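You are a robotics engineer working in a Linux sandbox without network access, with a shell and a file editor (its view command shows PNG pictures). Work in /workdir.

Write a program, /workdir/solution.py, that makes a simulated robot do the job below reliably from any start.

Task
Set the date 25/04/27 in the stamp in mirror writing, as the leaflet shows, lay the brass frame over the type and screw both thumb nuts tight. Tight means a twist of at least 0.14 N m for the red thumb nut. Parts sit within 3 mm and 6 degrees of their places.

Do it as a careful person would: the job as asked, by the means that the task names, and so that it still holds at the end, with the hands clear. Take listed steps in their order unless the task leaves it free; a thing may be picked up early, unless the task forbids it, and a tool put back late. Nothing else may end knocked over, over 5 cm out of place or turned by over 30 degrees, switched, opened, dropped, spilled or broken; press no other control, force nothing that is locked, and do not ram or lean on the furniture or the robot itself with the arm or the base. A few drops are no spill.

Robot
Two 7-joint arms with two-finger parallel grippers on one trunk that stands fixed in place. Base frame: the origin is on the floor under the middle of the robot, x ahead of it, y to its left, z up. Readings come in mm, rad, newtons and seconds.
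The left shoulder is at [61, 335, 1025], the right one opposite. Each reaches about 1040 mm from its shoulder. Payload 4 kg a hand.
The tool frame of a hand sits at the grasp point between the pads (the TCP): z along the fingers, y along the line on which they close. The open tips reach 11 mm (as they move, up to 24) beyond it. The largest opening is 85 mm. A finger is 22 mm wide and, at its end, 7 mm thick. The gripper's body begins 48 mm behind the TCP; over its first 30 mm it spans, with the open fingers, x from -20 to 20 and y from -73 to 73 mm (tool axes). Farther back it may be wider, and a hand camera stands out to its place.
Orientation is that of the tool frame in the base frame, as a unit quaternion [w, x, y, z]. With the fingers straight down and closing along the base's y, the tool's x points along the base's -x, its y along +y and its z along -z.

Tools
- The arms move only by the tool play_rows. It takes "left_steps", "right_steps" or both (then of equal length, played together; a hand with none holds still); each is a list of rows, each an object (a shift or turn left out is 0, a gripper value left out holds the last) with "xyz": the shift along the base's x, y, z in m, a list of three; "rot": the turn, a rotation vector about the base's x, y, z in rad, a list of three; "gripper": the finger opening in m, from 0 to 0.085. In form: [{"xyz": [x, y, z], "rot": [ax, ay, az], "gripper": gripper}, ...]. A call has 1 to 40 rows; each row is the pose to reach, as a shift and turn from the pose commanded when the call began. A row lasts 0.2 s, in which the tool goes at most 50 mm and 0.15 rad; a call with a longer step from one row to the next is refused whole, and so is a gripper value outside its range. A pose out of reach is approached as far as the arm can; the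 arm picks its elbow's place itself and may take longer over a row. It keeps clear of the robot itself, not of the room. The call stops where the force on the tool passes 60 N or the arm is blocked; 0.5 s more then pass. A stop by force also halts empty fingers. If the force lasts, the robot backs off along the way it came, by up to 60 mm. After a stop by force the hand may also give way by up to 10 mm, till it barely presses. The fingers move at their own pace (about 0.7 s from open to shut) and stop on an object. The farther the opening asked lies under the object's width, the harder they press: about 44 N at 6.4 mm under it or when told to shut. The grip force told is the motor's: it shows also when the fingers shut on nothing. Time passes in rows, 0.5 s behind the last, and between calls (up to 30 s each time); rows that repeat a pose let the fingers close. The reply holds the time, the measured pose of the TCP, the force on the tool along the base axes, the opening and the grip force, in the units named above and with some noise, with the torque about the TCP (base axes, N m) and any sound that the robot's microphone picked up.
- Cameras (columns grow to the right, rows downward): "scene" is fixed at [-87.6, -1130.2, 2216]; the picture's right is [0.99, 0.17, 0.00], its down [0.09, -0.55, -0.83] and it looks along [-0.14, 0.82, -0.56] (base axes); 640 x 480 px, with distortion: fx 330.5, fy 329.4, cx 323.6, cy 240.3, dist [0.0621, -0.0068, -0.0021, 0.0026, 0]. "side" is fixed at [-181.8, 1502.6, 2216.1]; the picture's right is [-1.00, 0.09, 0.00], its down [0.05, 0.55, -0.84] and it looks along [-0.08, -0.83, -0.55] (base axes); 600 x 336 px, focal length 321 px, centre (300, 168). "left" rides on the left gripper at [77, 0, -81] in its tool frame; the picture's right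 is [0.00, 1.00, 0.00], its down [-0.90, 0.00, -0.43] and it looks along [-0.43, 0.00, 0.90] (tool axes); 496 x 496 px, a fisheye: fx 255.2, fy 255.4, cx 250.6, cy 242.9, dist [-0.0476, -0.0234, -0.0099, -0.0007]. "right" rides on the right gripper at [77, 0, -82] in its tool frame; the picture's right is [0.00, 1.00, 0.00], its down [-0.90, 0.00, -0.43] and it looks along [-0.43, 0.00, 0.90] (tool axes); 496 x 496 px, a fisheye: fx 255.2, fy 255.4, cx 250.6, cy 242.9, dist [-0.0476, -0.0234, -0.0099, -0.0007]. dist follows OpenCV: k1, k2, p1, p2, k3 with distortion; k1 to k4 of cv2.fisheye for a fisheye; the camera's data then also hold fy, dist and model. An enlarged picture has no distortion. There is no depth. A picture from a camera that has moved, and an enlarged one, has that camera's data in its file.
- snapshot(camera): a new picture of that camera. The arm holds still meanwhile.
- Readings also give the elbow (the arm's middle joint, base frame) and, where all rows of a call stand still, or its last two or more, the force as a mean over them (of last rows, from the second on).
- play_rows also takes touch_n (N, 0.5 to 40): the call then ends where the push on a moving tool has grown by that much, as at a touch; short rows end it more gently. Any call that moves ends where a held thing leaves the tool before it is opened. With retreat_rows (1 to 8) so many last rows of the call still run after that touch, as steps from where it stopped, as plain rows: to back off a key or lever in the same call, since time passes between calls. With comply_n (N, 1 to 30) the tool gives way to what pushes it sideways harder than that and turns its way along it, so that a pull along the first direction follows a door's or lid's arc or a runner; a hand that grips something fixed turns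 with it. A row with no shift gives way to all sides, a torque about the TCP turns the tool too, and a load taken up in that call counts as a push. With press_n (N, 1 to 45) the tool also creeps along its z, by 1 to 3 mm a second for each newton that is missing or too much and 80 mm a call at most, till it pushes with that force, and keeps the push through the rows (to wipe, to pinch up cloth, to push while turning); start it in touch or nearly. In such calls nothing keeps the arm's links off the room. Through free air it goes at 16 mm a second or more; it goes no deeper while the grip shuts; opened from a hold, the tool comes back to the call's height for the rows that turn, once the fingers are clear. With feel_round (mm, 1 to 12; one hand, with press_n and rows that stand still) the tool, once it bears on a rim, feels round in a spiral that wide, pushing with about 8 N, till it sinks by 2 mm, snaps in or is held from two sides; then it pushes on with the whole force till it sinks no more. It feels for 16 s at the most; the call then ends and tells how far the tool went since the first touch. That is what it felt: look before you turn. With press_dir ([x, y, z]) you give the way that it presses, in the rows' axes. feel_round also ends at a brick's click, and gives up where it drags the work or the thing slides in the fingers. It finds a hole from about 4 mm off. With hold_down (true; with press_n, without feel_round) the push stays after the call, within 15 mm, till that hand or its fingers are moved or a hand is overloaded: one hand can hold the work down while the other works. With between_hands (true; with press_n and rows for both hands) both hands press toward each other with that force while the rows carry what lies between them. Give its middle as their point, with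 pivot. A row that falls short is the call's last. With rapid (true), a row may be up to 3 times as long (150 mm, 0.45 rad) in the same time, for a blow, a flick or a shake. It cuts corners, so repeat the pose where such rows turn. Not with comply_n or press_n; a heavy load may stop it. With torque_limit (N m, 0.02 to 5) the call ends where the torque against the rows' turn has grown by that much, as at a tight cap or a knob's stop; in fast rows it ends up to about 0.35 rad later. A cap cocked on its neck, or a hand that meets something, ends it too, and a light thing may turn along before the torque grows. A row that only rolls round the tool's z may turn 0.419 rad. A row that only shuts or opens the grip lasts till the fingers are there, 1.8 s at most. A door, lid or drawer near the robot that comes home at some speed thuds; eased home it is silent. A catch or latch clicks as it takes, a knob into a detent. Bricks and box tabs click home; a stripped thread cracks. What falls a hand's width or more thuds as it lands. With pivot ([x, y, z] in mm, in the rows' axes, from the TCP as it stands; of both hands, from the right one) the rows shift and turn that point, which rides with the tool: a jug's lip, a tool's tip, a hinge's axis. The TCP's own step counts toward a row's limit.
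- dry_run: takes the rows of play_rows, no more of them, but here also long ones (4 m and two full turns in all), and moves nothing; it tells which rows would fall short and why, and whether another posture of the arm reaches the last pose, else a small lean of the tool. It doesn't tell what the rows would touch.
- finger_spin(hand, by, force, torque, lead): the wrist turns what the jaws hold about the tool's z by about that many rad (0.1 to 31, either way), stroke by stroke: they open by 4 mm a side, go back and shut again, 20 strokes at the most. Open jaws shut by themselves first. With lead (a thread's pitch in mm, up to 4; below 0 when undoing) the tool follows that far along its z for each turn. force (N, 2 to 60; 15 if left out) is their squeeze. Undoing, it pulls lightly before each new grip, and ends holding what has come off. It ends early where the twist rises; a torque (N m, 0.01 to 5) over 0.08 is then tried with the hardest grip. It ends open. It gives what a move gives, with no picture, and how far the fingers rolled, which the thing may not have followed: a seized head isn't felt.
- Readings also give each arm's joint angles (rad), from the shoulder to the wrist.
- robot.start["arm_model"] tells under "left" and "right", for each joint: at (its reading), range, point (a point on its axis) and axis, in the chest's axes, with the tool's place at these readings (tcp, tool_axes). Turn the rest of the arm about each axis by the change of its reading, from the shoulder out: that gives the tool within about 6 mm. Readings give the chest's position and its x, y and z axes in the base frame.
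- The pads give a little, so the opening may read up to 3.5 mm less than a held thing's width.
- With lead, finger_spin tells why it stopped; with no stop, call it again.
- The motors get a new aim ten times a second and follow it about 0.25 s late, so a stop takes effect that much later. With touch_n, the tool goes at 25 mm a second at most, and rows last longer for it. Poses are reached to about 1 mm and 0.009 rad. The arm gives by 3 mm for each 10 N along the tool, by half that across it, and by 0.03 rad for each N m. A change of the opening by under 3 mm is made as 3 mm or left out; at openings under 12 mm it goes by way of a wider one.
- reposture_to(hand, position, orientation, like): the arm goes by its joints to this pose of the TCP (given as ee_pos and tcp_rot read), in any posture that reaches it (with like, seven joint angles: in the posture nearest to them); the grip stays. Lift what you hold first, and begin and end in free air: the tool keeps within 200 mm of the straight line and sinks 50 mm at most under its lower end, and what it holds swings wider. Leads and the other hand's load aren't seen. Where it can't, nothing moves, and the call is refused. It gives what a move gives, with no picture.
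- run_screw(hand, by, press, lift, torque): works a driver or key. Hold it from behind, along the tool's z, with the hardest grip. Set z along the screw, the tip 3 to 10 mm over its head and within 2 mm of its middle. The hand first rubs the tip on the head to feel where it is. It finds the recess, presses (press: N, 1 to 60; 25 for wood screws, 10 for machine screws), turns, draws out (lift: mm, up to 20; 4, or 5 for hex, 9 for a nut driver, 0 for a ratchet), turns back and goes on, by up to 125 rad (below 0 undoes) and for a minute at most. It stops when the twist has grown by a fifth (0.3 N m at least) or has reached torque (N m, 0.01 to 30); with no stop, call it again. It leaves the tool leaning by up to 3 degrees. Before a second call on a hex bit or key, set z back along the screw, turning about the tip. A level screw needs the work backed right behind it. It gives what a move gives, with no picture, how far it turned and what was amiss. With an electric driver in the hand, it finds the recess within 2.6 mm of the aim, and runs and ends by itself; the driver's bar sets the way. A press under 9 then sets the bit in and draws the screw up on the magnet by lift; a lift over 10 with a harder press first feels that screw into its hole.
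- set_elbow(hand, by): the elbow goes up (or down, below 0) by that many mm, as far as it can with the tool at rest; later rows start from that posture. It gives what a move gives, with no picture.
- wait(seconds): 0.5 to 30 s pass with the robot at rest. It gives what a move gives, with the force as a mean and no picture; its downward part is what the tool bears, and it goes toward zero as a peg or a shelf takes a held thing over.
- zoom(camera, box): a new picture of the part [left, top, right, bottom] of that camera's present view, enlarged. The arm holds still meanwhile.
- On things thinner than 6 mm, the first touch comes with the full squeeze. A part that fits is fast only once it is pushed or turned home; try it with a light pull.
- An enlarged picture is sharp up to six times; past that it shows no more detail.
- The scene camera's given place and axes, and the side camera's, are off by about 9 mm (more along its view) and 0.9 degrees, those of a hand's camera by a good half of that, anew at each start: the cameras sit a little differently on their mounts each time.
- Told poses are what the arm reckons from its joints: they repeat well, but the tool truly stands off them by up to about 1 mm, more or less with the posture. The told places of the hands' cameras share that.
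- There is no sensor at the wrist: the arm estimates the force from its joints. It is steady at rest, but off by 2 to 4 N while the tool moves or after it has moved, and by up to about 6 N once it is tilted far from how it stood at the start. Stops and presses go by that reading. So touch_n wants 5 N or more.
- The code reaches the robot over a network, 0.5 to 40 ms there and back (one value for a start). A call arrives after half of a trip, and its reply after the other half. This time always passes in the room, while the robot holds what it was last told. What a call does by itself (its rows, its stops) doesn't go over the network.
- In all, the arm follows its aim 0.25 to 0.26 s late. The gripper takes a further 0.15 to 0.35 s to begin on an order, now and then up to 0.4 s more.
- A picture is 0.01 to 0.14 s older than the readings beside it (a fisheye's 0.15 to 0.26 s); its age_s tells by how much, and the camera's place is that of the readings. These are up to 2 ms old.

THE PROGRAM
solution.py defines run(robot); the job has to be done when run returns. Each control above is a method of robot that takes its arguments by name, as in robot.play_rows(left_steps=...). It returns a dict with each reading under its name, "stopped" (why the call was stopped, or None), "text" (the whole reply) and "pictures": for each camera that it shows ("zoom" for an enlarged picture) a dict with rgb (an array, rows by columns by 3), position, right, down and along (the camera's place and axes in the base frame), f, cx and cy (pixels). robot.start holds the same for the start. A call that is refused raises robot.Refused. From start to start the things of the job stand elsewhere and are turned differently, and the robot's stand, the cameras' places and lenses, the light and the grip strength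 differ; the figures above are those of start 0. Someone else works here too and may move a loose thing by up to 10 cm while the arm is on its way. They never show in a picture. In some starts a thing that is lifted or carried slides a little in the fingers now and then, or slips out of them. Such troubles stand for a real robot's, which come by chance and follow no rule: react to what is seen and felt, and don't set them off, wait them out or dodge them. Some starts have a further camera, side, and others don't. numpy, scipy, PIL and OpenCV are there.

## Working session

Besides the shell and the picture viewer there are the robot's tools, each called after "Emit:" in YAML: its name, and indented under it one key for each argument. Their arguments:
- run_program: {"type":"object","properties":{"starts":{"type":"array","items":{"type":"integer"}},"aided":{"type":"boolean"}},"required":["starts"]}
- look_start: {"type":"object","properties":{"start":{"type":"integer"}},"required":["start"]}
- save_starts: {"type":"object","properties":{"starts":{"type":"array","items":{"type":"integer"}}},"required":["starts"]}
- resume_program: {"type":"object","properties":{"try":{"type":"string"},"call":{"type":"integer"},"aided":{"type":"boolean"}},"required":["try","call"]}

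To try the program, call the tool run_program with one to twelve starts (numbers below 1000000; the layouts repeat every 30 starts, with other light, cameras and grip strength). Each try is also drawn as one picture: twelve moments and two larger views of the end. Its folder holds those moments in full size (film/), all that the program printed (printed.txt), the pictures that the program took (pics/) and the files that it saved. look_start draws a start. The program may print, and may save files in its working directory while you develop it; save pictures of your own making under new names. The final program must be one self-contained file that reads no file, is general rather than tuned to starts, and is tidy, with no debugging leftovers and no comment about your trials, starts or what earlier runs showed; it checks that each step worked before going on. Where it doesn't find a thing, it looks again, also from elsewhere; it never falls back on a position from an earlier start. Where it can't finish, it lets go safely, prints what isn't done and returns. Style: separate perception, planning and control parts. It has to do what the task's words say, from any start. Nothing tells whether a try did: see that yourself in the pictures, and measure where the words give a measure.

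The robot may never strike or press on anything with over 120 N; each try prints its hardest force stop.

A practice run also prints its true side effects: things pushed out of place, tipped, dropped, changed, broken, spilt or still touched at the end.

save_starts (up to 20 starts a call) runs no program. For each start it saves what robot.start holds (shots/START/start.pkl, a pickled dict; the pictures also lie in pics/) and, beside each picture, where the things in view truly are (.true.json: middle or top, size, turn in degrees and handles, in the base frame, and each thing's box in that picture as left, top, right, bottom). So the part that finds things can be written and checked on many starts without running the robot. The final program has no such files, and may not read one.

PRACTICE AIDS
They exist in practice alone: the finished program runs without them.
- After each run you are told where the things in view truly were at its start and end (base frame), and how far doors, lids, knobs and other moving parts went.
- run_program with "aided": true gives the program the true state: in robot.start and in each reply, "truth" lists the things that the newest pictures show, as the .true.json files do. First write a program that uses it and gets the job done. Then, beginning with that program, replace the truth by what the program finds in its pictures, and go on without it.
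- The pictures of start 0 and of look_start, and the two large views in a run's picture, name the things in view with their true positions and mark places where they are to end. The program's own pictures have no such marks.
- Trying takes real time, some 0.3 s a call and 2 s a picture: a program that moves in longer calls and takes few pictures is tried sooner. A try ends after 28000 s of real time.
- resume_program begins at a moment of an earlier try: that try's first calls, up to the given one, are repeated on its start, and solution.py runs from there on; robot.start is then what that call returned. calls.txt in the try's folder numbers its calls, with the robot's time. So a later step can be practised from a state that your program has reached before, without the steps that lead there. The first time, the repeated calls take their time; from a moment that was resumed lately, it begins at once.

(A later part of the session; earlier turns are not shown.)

Emit:
resume_program:
  try: "023_start11"
  call: 122
  aided: true

```text
start 11: the program crashed; ended at 257 s after 45 calls; force stops 0; side effects: none; picture: runs/024_start11/film.png
truly, at the start (base frame, mm): date stamp holder middle [416.0, 593.0, 745.0], turned -46.0 degrees; zero type middle [211.0, 655.0, 744.0], turned -44.0 degrees; two type middle [265.0, 601.0, 744.0], turned -44.0 degrees; two type middle [293.0, 575.0, 744.0], turned -44.0 degrees; four type middle [347.0, 521.0, 744.0], turned -44.0 degrees; five type middle [172.0, 615.0, 744.0], turned -44.0 degrees; seven type middle [199.0, 588.0, 744.0], turned -44.0 degrees; slash type middle [253.0, 535.0, 744.0], turned -44.0 degrees; slash type middle [280.0, 508.0, 744.0], turned -44.0 degrees; brass clamp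 frame middle [479.0, 391.0, 732.0], turned -42.0 degrees; red thumb nut middle [525.0, 590.0, 726.0], turned 131.0 degrees; red thumb nut middle [556.0, 448.0, 726.0], turned 80.0 degrees; frame rest middle [479.0, 391.0, 725.0], turned -42.0 degrees; three type middle [320.0, 548.0, 744.0], turned -44.0 degrees; eight type middle [226.0, 561.0, 744.0], turned -44.0 degrees; type rack middle [259.0, 568.0, 726.0], turned -44.0 degrees
truly, at the end (base frame, mm): date stamp holder middle [416.0, 594.0, 745.0], turned -46.0 degrees; zero type middle [423.0, 588.0, 760.0], turned -46.0 degrees; two type middle [385.0, 627.0, 760.0], turned -46.0 degrees; two type middle [460.0, 549.0, 760.0], turned -46.0 degrees; four type middle [410.0, 601.0, 760.0], turned -46.0 degrees; five type middle [448.0, 563.0, 760.0], turned -46.0 degrees; seven type middle [372.0, 640.0, 760.0], turned -46.0 degrees; slash type middle [398.0, 614.0, 760.0], turned -46.0 degrees; slash type middle [435.0, 575.0, 760.0], turned -46.0 degrees; brass clamp frame middle [416.0, 595.0, 758.0], turned -46.0 degrees; red thumb nut middle [525.0, 590.0, 726.0], turned 131.0 degrees; red thumb nut middle [556.0, 448.0, 726.0], turned 80.0 degrees; three type middle [320.0, 548.0, 744.0], turned -44.0 degrees; frame rest middle [479.0, 391.0, 725.0], turned -42.0 degrees; type rack middle [259.0, 568.0, 726.0], turned -44.0 degrees; eight type middle [226.0, 561.0, 744.0], turned -44.0 degrees
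#16 Putting the frame right.
#44 REACHED
Traceback (most recent call last):
  File "solution.py", line 2212, in run
    pickle.dump(TAP.log,open('log.pkl','wb'));pickle.dump(STATES,open('states.pkl','wb'));pickle.dump(FITS,open('fits.pkl','wb'));open('log.txt','w').write('\n'.join(LINES))
                                              ~~~~~~~~~~~^^^^^^^^^^^^^^^^^^^^^^^^^^^^^^^^
AttributeError: Can't get local object 'experiment.<locals>.<lambda>'
```

```bash
cd /workdir && ls && wc -l src/*.py && cat build.sh && cat mkexp.sh && cat mkresume.py && cat exp/cont.py
```

```text
build.sh
cache
cache.py
cal11.npy
cal11b.npy
ctx.sh
dd.py
dev.py
e1.py
e2.py
e3.py
e4.py
e5.py
e6.py
e7.py
ed.py
exp
exp1.py
exp2.py
exp3.py
explib.py
found.pkl
fv.py
glyphs.pkl
lay.py
lay2.py
ld.py
mats.pkl
meas.py
meas2.py
meas3.py
meas4.py
meas5.py
mkexp.sh
mkresume.py
mont.py
o0.txt
o1.txt
pics
reach.py
runs
shots
solution.py
src
src_012
src_020
start0
t1.py
t10.py
t11.py
t12.py
t13.py
t14.py
t15.py
t16.py
t17.py
t18.py
t19.py
t2.py
t20.py
t21.py
t22.py
t23.py
t24.py
t25.py
t26.py
t27.py
t28.py
t29.py
t3.py
t30.py
t31.py
t32.py
t33.py
t34.py
t35.py
t36.py
t37.py
t38.py
t39.py
t4.py
t40.py
t41.py
t42.py
t43.py
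t44.py
t45.py
t46.py
t47.py
t48.py
t5.py
t6.py
t7.py
t8.py
t9.py
tab.py
tw.sh
zm.py
   129 src/a_parts.py
   424 src/b_fit.py
   250 src/c_find.py
   160 src/d_stray.py
   471 src/e_plan.py
   130 src/f_control.py
   573 src/g_job.py
    75 src/z_devtap.py
  2212 total
#!/bin/bash
# build.sh [experiment file]; FINAL=1 leaves out the logging tap
cd /workdir
cat src/[a-h]_*.py $1 > solution.py
[ -z "$FINAL" ] && cat src/z_devtap.py >> solution.py
python3 -c "import ast;ast.parse(open('/workdir/solution.py').read())"
#!/bin/bash
# mkexp.sh SEED UNTIL 'plan expr'
cd /workdir; ./build.sh; cat exp/inject.py >> solution.py; echo "SEED=$1;UNTIL=$2;PLAN=lambda rng:$3" >> solution.py; python3 -c "import ast;ast.parse(open('/workdir/solution.py').read())"
# mkresume.py run call codefile : solution.py = src + tap + restored job + experiment(job)
from fv import *
import os,base64,subprocess
run,call,code=sys.argv[1],int(sys.argv[2]),sys.argv[3]
L,F=loadfits(run)
if os.path.exists(f'runs/{run}/states.pkl'):
    S=[s for s in pickle.load(open(f'runs/{run}/states.pkl','rb')) if s[0]==call][0];_,_,_,A,B,J=S
else:
    class R: start=L[0][2]
    side=[k['camera'] for n,k,o in L if n=='zoom'][0];arm=Arm(R,side);f=[f for f in F if f[0]<=call and f[1]=='STAMP'][-1]
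    arm.mount=np.linalg.inv(f[3])@f[2];arm.reading=[o for n,k,o in L[:call+1] if n=='play_rows'][-1];arm.aim=arm.tool
    A={k:v for k,v in arm.__dict__.items() if k not in('robot','reading','lens')}
    mat=find_mat([Arm(R,s).view_of(R.start['pictures'][s]) for s in('left','right')])
    b=Bench(at_height(mat,f[7][2,3]-HOLDER_HEIGHT),arm.shoulder);b.holder=f[7];B=b.__dict__
    J=dict(surveys=1,types_set=8,frame_laid=True,nuts_on={1,-1},nuts_down={1,-1})
lens={k:v for k,v in L[0][2]['pictures'][A['side']].items() if k!='rgb'}
blob=base64.b64encode(pickle.dumps((A,B,J,lens))).decode()
subprocess.run('./build.sh')
open('solution.py','a').write(f'''
def RESUME(robot):
    import pickle,base64
    A,B,J,lens=pickle.loads(base64.b64decode("{blob}"))
    job=Job(robot);job.__dict__.update(J);job.load={{k.name:k for k in (*TYPES.values(),A_NUT,A_FRAME,A_HOLDER)}}.get(job.load)
    job.arm=Arm.__new__(Arm);job.arm.__dict__.update(A,robot=robot,reading=robot.start,lens=dict(lens,rgb=np.zeros((496,496,3),np.uint8)))
    job.bench=Bench(B['mat'],B['shoulder']);job.bench.__dict__.update(B)
    if job.arm.side+'_ee_pos' not in robot.start: job.arm.reading=robot.wait(seconds=0.5)
    experiment(job)
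'''+open(code).read())
UNTIL=9
def experiment(job):
    job.take_position=lambda:None;job.surveys=0
    _next=job.next_step
    def nxt():
        if job.types_set+job.frame_laid+len(job.nuts_on)>=UNTIL: job.inspect();print('REACHED');job.tight=True
        else: _next()
    job.next_step=nxt
    job.do();job.withdraw()
```

```bash
cd /workdir && cat src/a_parts.py src/b_fit.py
```

```text
"""Sets a date in a stamp in mirror writing, lays the clamp frame on and tightens both thumb nuts.

The file has five parts: dimensions, perception, planning, control and the job's steps.
Lengths are in mm and angles in rad. A pose is a 4 x 4 matrix in the robot's base frame.
"""
from collections import Counter
from itertools import combinations, product

import cv2
import numpy as np
from scipy.spatial.transform import Rotation

# ======================================================================================
# Dimensions and geometry
# ======================================================================================

DATE = "25/04/27"
TABLE_HEIGHT = 720.0      # nominal; the height that counts is measured
MAT_HALF = (299.0, 168.0)     # the part of the green mat that lies free in front of the leaflet
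BESIDE_MAT = 170.0        # the table goes on to the right of the mat

# Each part's origin is the middle of its top face, with x along its row or its length.
HOLDER_HEIGHT, HOLDER_HALF = 33.6, (104.0, 22.0)
POCKET_PITCH, POCKET_HALF, POCKET_DEPTH = 18.0, (7.57, 12.03), 9.5
STUD_X, STUD_HEIGHT = 89.0, 17.45
TYPE_HEIGHT, STEM_HEIGHT, STEM_HALF, FOOT_HALF = 31.0, 19.0, (7.0, 8.5), (7.0, 11.5)
RACK_HALF, RACK_FLOOR = (118.0, 54.0), 8.0
FRAME_HALF, FRAME_THICKNESS, WINDOW_HALF = (104.0, 18.0), 5.0, (71.5, 9.5)
REST_HALF, REST_HEIGHT = (64.0, 25.0), 10.0
REST_BOXES = [((-64, -25, -10), (-56, 25, 0)), ((56, -25, -10), (64, 25, 0)), ((-56, -6, -10), (56, 6, -6))]
NUT_RADIUS, NUT_HEIGHT, THREAD_PITCH = 10.5, 12.0, 1.0
NUT_FLAT = np.pi / 4      # between the pads a nut behaves like an octagon

# Heights of the parts' top faces over the holder's, once they are in place.
FACE_SEAT = TYPE_HEIGHT - POCKET_DEPTH
FRAME_SEAT = FACE_SEAT - STEM_HEIGHT + FRAME_THICKNESS
NUT_SEAT = FRAME_SEAT + NUT_HEIGHT
THREAD_START = NUT_SEAT + 5.5

FULL_OPENING = 85.0
UP = np.array([0.0, 0.0, 1.0])
FINGERS_DOWN = np.diag([-1.0, 1.0, -1.0])


def tip_length(opening):
    """How far the finger tips reach beyond the TCP; they swing on 57.5 mm links."""
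    return np.sqrt(57.5 ** 2 - (opening / 2 - 5.6) ** 2) - 33.0


def make_pose(position, rotation=np.eye(3)):
    pose = np.eye(4)
    pose[:3, :3], pose[:3, 3] = rotation, position
    return pose


def turn(vector):
    return Rotation.from_rotvec(vector).as_matrix()


def turn_vector(rotation):
    return Rotation.from_matrix(rotation).as_rotvec()


def level_pose(position, yaw=0.0):
    return make_pose(position, turn(UP * yaw))


def nudge(delta):
    """The pose for a shift (first three values) and a turn (last three)."""
    return make_pose(delta[:3], turn(delta[3:]))


def difference(pose, other):
    """The nudge that takes `pose` to `other`, in the axes of `pose`."""
    between = np.linalg.inv(pose) @ other
    return np.r_[between[:3, 3], turn_vector(between[:3, :3])]


def shifted(pose, by):
    return make_pose(pose[:3, 3] + by, pose[:3, :3])


def at_height(pose, height):
    return shifted(pose, (height - pose[2, 3]) * UP)


def distance(pose, other):
    """The distance between two poses as seen from above."""
    return np.linalg.norm(pose[:2, 3] - other[:2, 3])


def transform(pose, points):
    return np.asarray(points, float) @ pose[:3, :3].T + pose[:3, 3]


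def yaw_of(pose):
    return np.arctan2(pose[1, 0], pose[0, 0])


def tilt_of(pose):
    return np.arccos(np.clip(pose[2, 2], -1, 1))


def wrap(angle, period=2 * np.pi):
    return (angle + period / 2) % period - period / 2


def heading(yaw):
    return np.array([np.cos(yaw), np.sin(yaw), 0.0])


def box_corners(low, high):
    return np.array([[x, y, z] for x in (low[0], high[0]) for y in (low[1], high[1])
                     for z in (low[2], high[2])], float)


def type_seat(index):
    """Mirror writing runs from right to left, so the first character lies at the holder's +x end."""
    return make_pose([(3.5 - index) * POCKET_PITCH, 0, FACE_SEAT])


def nut_seat(end, height=NUT_SEAT):
    return make_pose([end * STUD_X, 0, height])


class Trouble(Exception):
    """A step did not work out."""


# ======================================================================================
# Perception: pictures, outlines of the parts, and fitting the one to the other
# ======================================================================================

BRIGHT, DARK = (0.58, 0.58, 0.58), (-0.58, -0.58, -0.58)
WHITE, RED, ANY = (0.0, 0.3, 1.0), (0.8, -0.9, -0.3), (0.0, 0.0, 0.0)
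YELLOW, GREEN = (0.41, 0.41, -0.82), (0.0, 1.0, 0.0)


class View:
    """A picture, with the camera's pose and the solids of the gripper that hide part of it."""

    def __init__(self, picture, camera, tool, opening):
        self.rgb = picture["rgb"]
        self.lens = picture
        self.camera, self.tool, self.opening = camera, tool, opening
        self.solids = [(tool, gripper_boxes(opening))]

    def tinted(self, gain):
        return View({**self.lens, "rgb": self.rgb * gain}, self.camera, self.tool, self.opening)

    def project(self, points):
        return project(self.lens, self.camera, points)

    def sees(self, points, solids=(), border=3):
        pixels = self.project(points)
        height, width = self.rgb.shape[:2]
        seen = np.all((pixels > border) & (pixels < [width - 1 - border, height - 1 - border]), axis=1)
        if is_fisheye(self.lens):
            seen &= np.hypot(*(pixels - [self.lens["cx"], self.lens["cy"]]).T) < 0.47 * width
        for pose, boxes in [*self.solids, *solids]:
            seen[seen] = ~blocked(self.camera[:3, 3], points[seen], pose, boxes)
        return seen

    def pixels_per_mm(self, point):
        return self.lens["f"] / max(20.0, (point - self.camera[:3, 3]) @ self.camera[:3, 2])


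def is_fisheye(lens):
    return lens.get("model") == "fisheye"


def project(lens, camera, points):
    x, y, z = ((points - camera[:3, 3]) @ camera[:3, :3]).T
    if is_fisheye(lens):
        radius = np.hypot(x, y) + 1e-9
        angle = np.minimum(np.arctan2(radius, z), 1.3)
        scale = angle * np.polyval([*lens["dist"][::-1], 1.0], angle ** 2) / radius
    else:
        scale = 1.0 / np.maximum(z, 1e-3)
    return np.stack([lens["cx"] + lens["f"] * x * scale,
                     lens["cy"] + lens.get("fy", lens["f"]) * y * scale], axis=1)


def blocked(eye, points, pose, boxes):
    """Which of the points lie behind one of the boxes (given in the axes of `pose`)."""
    inverse = np.linalg.inv(pose)
    start = transform(inverse, eye)
    rays = transform(inverse, points) - start
    rays[np.abs(rays) < 1e-9] = 1e-9
    hidden = np.zeros(len(points), bool)
    for low, high in boxes:
        first, second = (np.array(low) - start) / rays, (np.array(high) - start) / rays
        enter, leave = np.minimum(first, second).max(axis=1), np.maximum(first, second).min(axis=1)
        hidden |= (enter < leave) & (enter < 1.0) & (leave > 0.0)
    return hidden


def with_mirrored(boxes):
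    return boxes + [((low[0], -high[1], low[2]), (high[0], -low[1], high[2])) for low, high in boxes]


def finger_boxes(opening):
    half, tip = opening / 2, tip_length(opening)
    return with_mirrored([((-11.5, half - 0.2, tip - 38), (11.5, half + 7.5, tip - 1)),
                          ((-9, half + 6, tip - 40), (9, half + 17, tip - 7)),
                          ((-21, half + 1, tip - 56), (21, half + 30, tip - 37))])


def gripper_boxes(opening):
    links = with_mirrored([((-21, opening / 4, -62), (21, 76, tip_length(opening) - 50))])
    return finger_boxes(opening) + links + [((-40, -45, -140), (40, 45, -56))]


class Outline:
    """A part's edges as samples. Each knows its direction and the colour of the face that it bounds."""

    def __init__(self, boxes=()):
        self.boxes = list(boxes)
        self.points, self.tangents, self.inward, self.colours, self.walls = (np.zeros((0, 3)) for _ in range(5))
        self.play = np.zeros(0)

    def add(self, points, tangents, inward, colour, wall):
        """Where a `wall` of the face's own colour is in sight below an edge, its foot is the edge."""
        for name, values in (("points", points), ("tangents", tangents), ("inward", inward),
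                             ("colours", colour), ("walls", -wall * UP)):
            setattr(self, name, np.vstack([getattr(self, name), np.broadcast_to(values, points.shape)]))
        self.play = np.r_[self.play, np.zeros(len(points))]

    def line(self, start, end, count, inward=UP, colour=ANY, wall=0.0):
        start, end = np.array(start, float), np.array(end, float)
        shares = (np.arange(count)[:, None] + 1.0) / (count + 1)
        self.add(start + (end - start) * shares, (end - start) / np.linalg.norm(end - start), inward, colour, wall)

    def rectangle(self, centre, half, counts, colour=ANY, wall=0.0):
        (x, y, z), (a, b) = centre, half
        for side in (-1, 1):
            self.line((x - a, y + side * b, z), (x + a, y + side * b, z), counts[0], (0, -side, 0), colour, wall)
            self.line((x + side * a, y - b, z), (x + side * a, y + b, z), counts[1], (-side, 0, 0), colour, wall)

    def circle(self, centre, radius, count, colour=ANY, wall=0.0, arc=2 * np.pi):
        angles = arc * ((np.arange(count) + 0.5) / count - 0.5)
        outward = np.stack([np.cos(angles), np.sin(angles), 0 * angles], axis=1)
        self.add(centre + radius * outward, np.cross(UP, outward), -outward, colour, wall)

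    def include(self, other, place, edges=True, play=0.0):
        """Adds a part that lies within `play` of this place; without its edges it only hides what is behind."""
        self.boxes += [(np.add(low, place[:3, 3]), np.add(high, place[:3, 3])) for low, high in other.boxes]
        if edges:
            self.points = np.vstack([self.points, other.points + place[:3, 3]])
            self.play = np.r_[self.play, other.play + play]
            for name in ("tangents", "inward", "colours", "walls"):
                setattr(self, name, np.vstack([getattr(self, name), getattr(other, name)]))

    def seen_from(self, eye):
        """The samples' places for a camera at `eye`, in the part's axes."""
        facing = np.sum((eye - self.points) * self.inward, axis=1) < 0
        return self.points + self.walls * facing[:, None]


def finger_outline(opening):
    outline, tip = Outline(), tip_length(opening)
    for side in (-1, 1):
        face, out = side * (opening / 2 + 0.1), np.array([0, side, 0])
        rubber, back = face + side * 1.4, face + side * 6.4
        outline.line((11, rubber, tip - 38), (11, rubber, tip - 5), 14, out, BRIGHT)
        outline.line((11, back, tip - 37), (11, back, tip - 14), 10, -out, BRIGHT)
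        outline.line((11, rubber, tip - 37.7), (11, back, tip - 37.7), 5)
        outline.line((10, face, tip - 2.35), (10, back, tip - 2.35), 6, -UP)
        outline.line((-11, face, tip - 30), (-11, face, tip - 5), 10, (1, 0, 0), DARK)
        outline.line((-6, face, tip), (6, face, tip), 5, -UP, DARK)
    return outline


def stud_outline():
    outline = Outline([((-3.5, -3.5, 0.5), (3.5, 3.5, STUD_HEIGHT - 1.5))])
    outline.circle((0, 0, STUD_HEIGHT), 2.0, 12)
    return outline


def face_outline():
    (a, b), foot = STEM_HALF, FOOT_HALF[1]
    outline = Outline([((0.6 - a, 0.6 - b, -STEM_HEIGHT), (a - 0.6, b - 0.6, -0.6)),
                       ((0.6 - a, 0.6 - foot, 0.6 - TYPE_HEIGHT), (a - 0.6, foot - 0.6, -0.6 - STEM_HEIGHT))])
    outline.rectangle((0, 0, 0), (7.0, 8.3), (7, 8), WHITE, wall=0.8)
    return outline


def oval(y, a, b):
    return [(a * np.sin(angle), y + b * np.cos(angle)) for angle in np.linspace(0, 2 * np.pi, 17)]


# The characters' strokes, as they print.
STROKES = {
    "0": oval(0, 4.0, 6.0),
    "1": [(-2.7, 3.2), (1, 6), (1, -6)],
    "2": [(-3.8, 3.3), (-2.8, 4.9), (-0.7, 6), (1.6, 5.7), (3.3, 4.4), (3.8, 2.5), (3.2, 0.8), (-4, -6), (4, -6)],
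    "3": [(-3.4, 4.7), (-0.5, 6), (2.5, 4.9), (3.1, 2.8), (1.2, 0.5), (-0.6, 0.3), (1.7, -0.1), (3.8, -2.6),
          (2.5, -5.2), (-0.5, -6.1), (-4, -4.2)],
    "4": [(2, -6), (2, 5.8), (-4.3, -2.4), (4.5, -2.4)],
    "5": [(3.5, 6), (-2.9, 6), (-3.1, 0.5), (-0.6, 1.5), (1.7, 1.1), (3.5, -0.3), (4.1, -2.5), (3.2, -4.6),
          (1.1, -5.9), (-1.7, -5.8), (-3.7, -4.1)],
    "7": [(-4.2, 6), (4, 6), (-1.2, -6)],
    "8": oval(3.1, 3.4, 2.8)[:9] + oval(-2.9, 4.0, 3.1) + oval(3.1, 3.4, 2.8)[8:],
    "/": [(2.5, 6), (-2.5, -6)],
}


def type_outline(character):
    """A type with its foot and its mirrored character, whose round strokes are seen slantwise along x."""
    outline, (a, foot) = face_outline(), FOOT_HALF
    for side in (-1, 1):
        x, bottom = side * (a - 0.1), 0.4 - TYPE_HEIGHT
        outline.line((x, -foot, bottom), (x, foot, bottom), 10, UP, YELLOW)
        for y in (0.2 - foot, foot - 0.2):
            outline.line((x, y, bottom), (x, y, -STEM_HEIGHT), 6, (0, -np.sign(y), 0), YELLOW)
    corners = np.array([(-x, y, 0.6) for x, y in STROKES[character]])
    for start, end in zip(corners, corners[1:]):
        length = np.linalg.norm(end - start)
        for across in np.cross([UP, -UP], end - start) / length:
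            edge = across * [1.45, 1, 0] / np.linalg.norm(across * [1.2, 1, 0])
            outline.line(start + edge, end + edge, max(1, int(length / 1.2) - 1), -across, DARK)
    return outline


def frame_outline():
    (a, b), (c, d), low = FRAME_HALF, WINDOW_HALF, 0.6 - FRAME_THICKNESS
    outline = Outline([((0.6 - a, d + 0.6, low), (a - 0.6, b - 0.7, -0.6)),
                       ((0.6 - a, 0.7 - b, low), (a - 0.6, -d - 0.6, -0.6)),
                       ((c + 0.6, -d - 1, low), (a - 0.7, d + 1, -0.6)),
                       ((0.7 - a, -d - 1, low), (-c - 0.6, d + 1, -0.6))])
    outline.rectangle((0, 0, 0), (103.7, 17.75), (44, 10))
    outline.rectangle((0, 0, 0), WINDOW_HALF, (30, 6))
    for x in (-STUD_X, STUD_X):
        outline.circle((x, 0, 0), 3.75, 16)
    return outline


def bush_outline():
    """The brass bush in a nut's top."""
    outline = Outline()
    outline.circle((0, 0, 0), 5.2, 24, GREEN)
    outline.circle((0, 0, 0), 3.27, 18, DARK)
    return outline


def nut_outline():
    outline = bush_outline()
    outline.boxes = [((-a, -b, 1.5 - NUT_HEIGHT), (a, b, -1.5)) for a, b in ((8.6, 3.6), (3.6, 8.6), (6.6, 6.6))]
    outline.circle((0, 0, -0.9), 10.4, 28, RED, wall=11.35)
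    return outline


def tip_outline():
    """What shows of a stud's tip down in a nut's bore: its rim on the side away from the camera."""
    outline = Outline()
    outline.circle((0, 0, 0), 2.0, 13, BRIGHT, arc=2.1)
    return outline


STUD, FACE, FRAME = stud_outline(), face_outline(), frame_outline()
NUT, BUSH, TIP = nut_outline(), bush_outline(), tip_outline()


def stamp_outline(types=0, frame=False, nuts=()):
    """The holder with its first so many types, perhaps the frame, and nuts at these ends."""
    outline = Outline()
    if frame:
        rim = Outline(FRAME.boxes)      # the window's edges are not to be told from the types'
        for height in (0.0, 0.3 - FRAME_THICKNESS):
            rim.rectangle((0, 0, height), (103.7, 17.75), (30, 10))
        outline.include(rim, make_pose(FRAME_SEAT * UP), play=0.4)
    else:
        outline.rectangle((0, 0, 0), (102.84, 18.77), (40, 10))
    for index in range(types):
        outline.include(FACE, type_seat(index), edges=types == len(DATE), play=0.5)
    for index in range(types, len(DATE)):
        outline.rectangle((type_seat(index)[0, 3], 0, 0), POCKET_HALF, (3, 5), DARK)
    for end in (-1, 1):
        if end in nuts:
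            outline.boxes.append(((end * STUD_X - 11, -11, FRAME_SEAT), (end * STUD_X + 11, 11, THREAD_START)))
        else:
            outline.include(STUD, nut_seat(end, 0), play=0.4 * frame)
    return outline


class EdgeSearch:
    """How strong an edge one picture shows at each distance from the expected edges of a part."""

    def __init__(self, view, outline, pose, reach, solids):
        local = outline.seen_from(transform(np.linalg.inv(pose), view.camera[:3, 3]))
        points = transform(pose, local)
        seen = view.sees(points, [*solids, (pose, outline.boxes)])
        points, local = points[seen], local[seen]
        self.count = len(points)
        if not self.count:
            return
        self.scale = view.pixels_per_mm(points.mean(axis=0))
        self.play = outline.play[seen] * self.scale
        pixels = view.project(points)

        def pixel_motion(directions):
            return (view.project(points + 0.01 * directions @ pose[:3, :3].T) - pixels) / 0.01

        along = pixel_motion(outline.tangents[seen])
        along /= np.linalg.norm(along, axis=1, keepdims=True) + 1e-9
        normal = np.stack([-along[:, 1], along[:, 0]], axis=1)
        normal *= np.where(np.sum(normal * pixel_motion(outline.inward[seen]), axis=1) < 0, -1, 1)[:, None]
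        by_shift = np.stack([np.sum(normal * pixel_motion(axis), axis=1) for axis in np.eye(3)], axis=1)
        self.jacobian = np.hstack([by_shift, np.cross(local, by_shift)])

        span = max(2.5, reach * self.scale, 2 * self.play.max())
        self.step = max(0.4, span / 40)
        offsets = np.arange(-np.ceil(span / self.step) - 1, np.ceil(span / self.step) + 1.5) * self.step
        blur = max(0.9, 0.7 * self.step)
        image = cv2.GaussianBlur(np.sqrt(view.rgb.astype(np.float32) + 4), (0, 0), blur)
        values = 0.0
        for aside in np.array([-1, 0, 1]) * np.clip(0.25 * self.scale, 0.7, 2.0):
            grid = (pixels + aside * along)[:, None] + offsets[:, None] * normal[:, None]
            values = values + cv2.remap(image, grid.astype(np.float32), None, cv2.INTER_LINEAR,
                                        borderMode=cv2.BORDER_REPLICATE) / 3
        slope = (values[:, 2:] - values[:, :-2]) * blur / self.step
        colours = outline.colours[seen]
        strength = np.where(colours.any(axis=1)[:, None], np.einsum("nmc,nc->nm", slope, colours).clip(0),
                            np.linalg.norm(slope, axis=2))
        self.offsets, self.raw = offsets[1:-1], strength
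        self.strength = strength / (strength + 1.0)

    def support(self, deltas):
        """The summed edge strength under the outline after each of these nudges."""
        columns = np.rint((deltas @ self.jacobian.T - self.offsets[0]) / self.step).astype(int)
        inside = (columns >= 0) & (columns < len(self.offsets))
        return (self.strength[np.arange(self.count), columns * inside] * inside).sum(axis=1)

    def nearest(self, width):
        """Each sample's offset to the best edge near it, in pixels, and that edge's strength."""
        raw, rows = self.raw, np.arange(self.count)
        peaks = (raw[:, 1:-1] >= raw[:, :-2]) & (raw[:, 1:-1] > raw[:, 2:])
        scores = peaks * self.strength[:, 1:-1] * np.exp(-0.5 * (self.offsets[1:-1] / width[:, None]) ** 2)
        best = scores.argmax(axis=1) + 1
        before, here, after = (raw[rows, best + k] for k in (-1, 0, 1))
        between = np.clip(0.5 * (after - before) / (2 * here - before - after + 1e-9), -0.5, 0.5)
        return self.offsets[best] + between * self.step, self.strength[rows, best] * (scores.max(axis=1) > 0)


class Fit:
    """A fitted pose, the share of the visible samples that found their edge, and their number."""

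    def __init__(self, pose, quality, count):
        self.pose, self.quality, self.count = pose, quality, count
        self.good = quality >= 0.6 and count >= 12


def edge_searches(views, outline, pose, reach, solids):
    searches = [EdgeSearch(view, outline, pose, reach, solids) for view in views]
    return [search for search in searches if search.count]


def sweep_pose(views, outline, pose, ranges, solids=()):
    """Tries a grid of nudges within `ranges` and returns the pose whose edges are best supported."""
    ranges = np.array(ranges, float)
    size = np.linalg.norm(outline.points, axis=1).max()
    extents = ranges * [1, 1, 1, size, size, size]
    searches = edge_searches(views, outline, pose, np.linalg.norm(extents) + 0.5, solids)
    step = max(0.15, (np.prod(2 * extents[extents > 0]) / 6000) ** (1 / np.count_nonzero(extents)))
    axes = [np.linspace(-limit, limit, 2 * int(np.ceil(extent / step)) + 1) for limit, extent in zip(ranges, extents)]
    deltas = np.stack(np.meshgrid(*axes), axis=-1).reshape(-1, 6)
    if not searches:
        return pose
    return pose @ nudge(deltas[sum(search.support(deltas) for search in searches).argmax()])


def fit_pose(views, outline, pose, freedom, solids=(), prior=None, widths=(0.8, 0.5, 0.3, 0.2, 0.2)):
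    """Draws the outline onto the edges in the pictures; `freedom` is the prior's spread per axis."""
    prior = pose if prior is None else prior
    stiffness = 1.0 / np.maximum(freedom, [1e-4, 1e-4, 1e-4, 1e-7, 1e-7, 1e-7]) ** 2
    quality, count = 0.0, 0
    for width in widths:
        matrix, vector, hits = np.diag(stiffness), stiffness * difference(pose, prior), []
        for search in edge_searches(views, outline, pose, 2.5 * width, solids):
            pixels = np.hypot(max(1.0, width * search.scale), search.play)
            offsets, strength = search.nearest(pixels)
            variance = 0.6 ** 2 + (0.1 * search.scale) ** 2 + (0.5 * search.play) ** 2
            weights = strength / (1 + (1.5 * offsets / pixels) ** 2) ** 2 / variance
            matrix += search.jacobian.T @ (weights[:, None] * search.jacobian)
            vector += search.jacobian.T @ (weights * offsets)
            hits.extend((strength > 0.2) & (np.abs(offsets) < max(0.8, 0.3 * search.scale) + search.play))
        if not hits:
            break
        pose = pose @ nudge(np.linalg.solve(matrix, vector))
        quality, count = float(np.mean(hits)), len(hits)
    return Fit(pose, quality, count)


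def measure(view, outline, guess, ranges, freedom, solids=()):
    """Searches within `ranges` of the guess, then fits finely."""
    return fit_pose([view], outline, sweep_pose([view], outline, guess, ranges, solids), freedom, solids, guess)


def locate(view, outline, guess, ranges, freedom, solids=()):
    """Measures a part whose place is known only roughly: first over all the ranges, then more closely."""
    fit = measure(view, outline, guess, ranges, freedom, solids)
    return measure(view, outline, fit.pose, np.divide(ranges, 4), freedom, solids)


def track(view, outline, guess, near, far, solids=()):
    """Measures a part that should be where it was. `near` and `far` are (ranges, freedom)."""
    fit = measure(view, outline, guess, *near, solids)
    if fit.quality < 0.85:
        wider = locate(view, outline, guess, *far, solids)
        if wider.good and wider.quality > fit.quality + 0.1:
            return wider
    return fit


def track_held(view, outline, guess, freedom):
    """Measures a part between the fingers, where it may have slid down."""
    slid = sweep_pose([view], outline, guess @ make_pose(-4.0 * UP), [0, 0, 6, 0, 0, 0])
    if abs(difference(guess, slid)[2]) < 0.9:
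        return measure(view, outline, guess, [0.7, 0, 0, 0, 0, 0], freedom)
    return fit_pose([view], outline, slid, [0.15, freedom[1], 3.0, *freedom[3:]])


def follow_turn(view, outline, pose, pivot, limit):
    """The pose of a part that may have turned about `pivot`, by any angle up to `limit`."""
    guesses = [pose @ pivot @ level_pose([0, 0, 0], angle) @ np.linalg.inv(pivot)
               for angle in np.linspace(0, limit, int(abs(limit) / 0.05) + 1)]
    fits = [measure(view, outline, guess, [2, 2, 0, 0, 0, 0], [2, 2, 0.3, 0, 0, 0.03]) for guess in guesses]
    return max(fits, key=lambda fit: fit.quality * fit.count).pose if limit else pose


def nut_gap(view, seat):
    """How far a nut stands over its seat, or None. Near the seat, the stud's tip in its bore tells exactly."""
    nut = measure(view, NUT, shifted(seat, 3 * UP), [1, 1, 4, 0, 0, 0], [0.5, 0.5, 4, 0, 0, 0])
    if not nut.good:
        return None
    gap = nut.pose[2, 3] - seat[2, 3]
    bush = measure(view, BUSH, nut.pose, [1, 1, 0, 0, 0, 0], [2, 2, 0, 0, 0, 0])
    tip = measure(view, TIP, shifted(bush.pose, -3.5 * UP), [0, 0, 2.5, 0, 0, 0], [0, 0, 3, 0, 0, 0])
    exact = (bush.pose - tip.pose)[2, 3] + STUD_HEIGHT - NUT_SEAT
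    return exact if gap < 3.5 and tip.good and abs(exact - gap) < 1.6 else gap - 1.0


def fit_fingers(views):
    """Where the told camera sees the open fingers; this shows how it really sits on its mount."""
    outline, tool = finger_outline(views[0].opening), views[0].tool
    for view in views:
        view.solids = []
    pose = sweep_pose(views, outline, tool, [18, 18, 18, 0, 0, 0])
    pose = sweep_pose(views, outline, pose, [3, 3, 3, 0, 0, 0])
    return fit_pose(views, outline, pose, [10, 10, 10, 0.012, 0.012, 0.012], prior=tool,
                    widths=(0.8, 0.6, 0.4, 0.3, 0.2, 0.15, 0.15))
```

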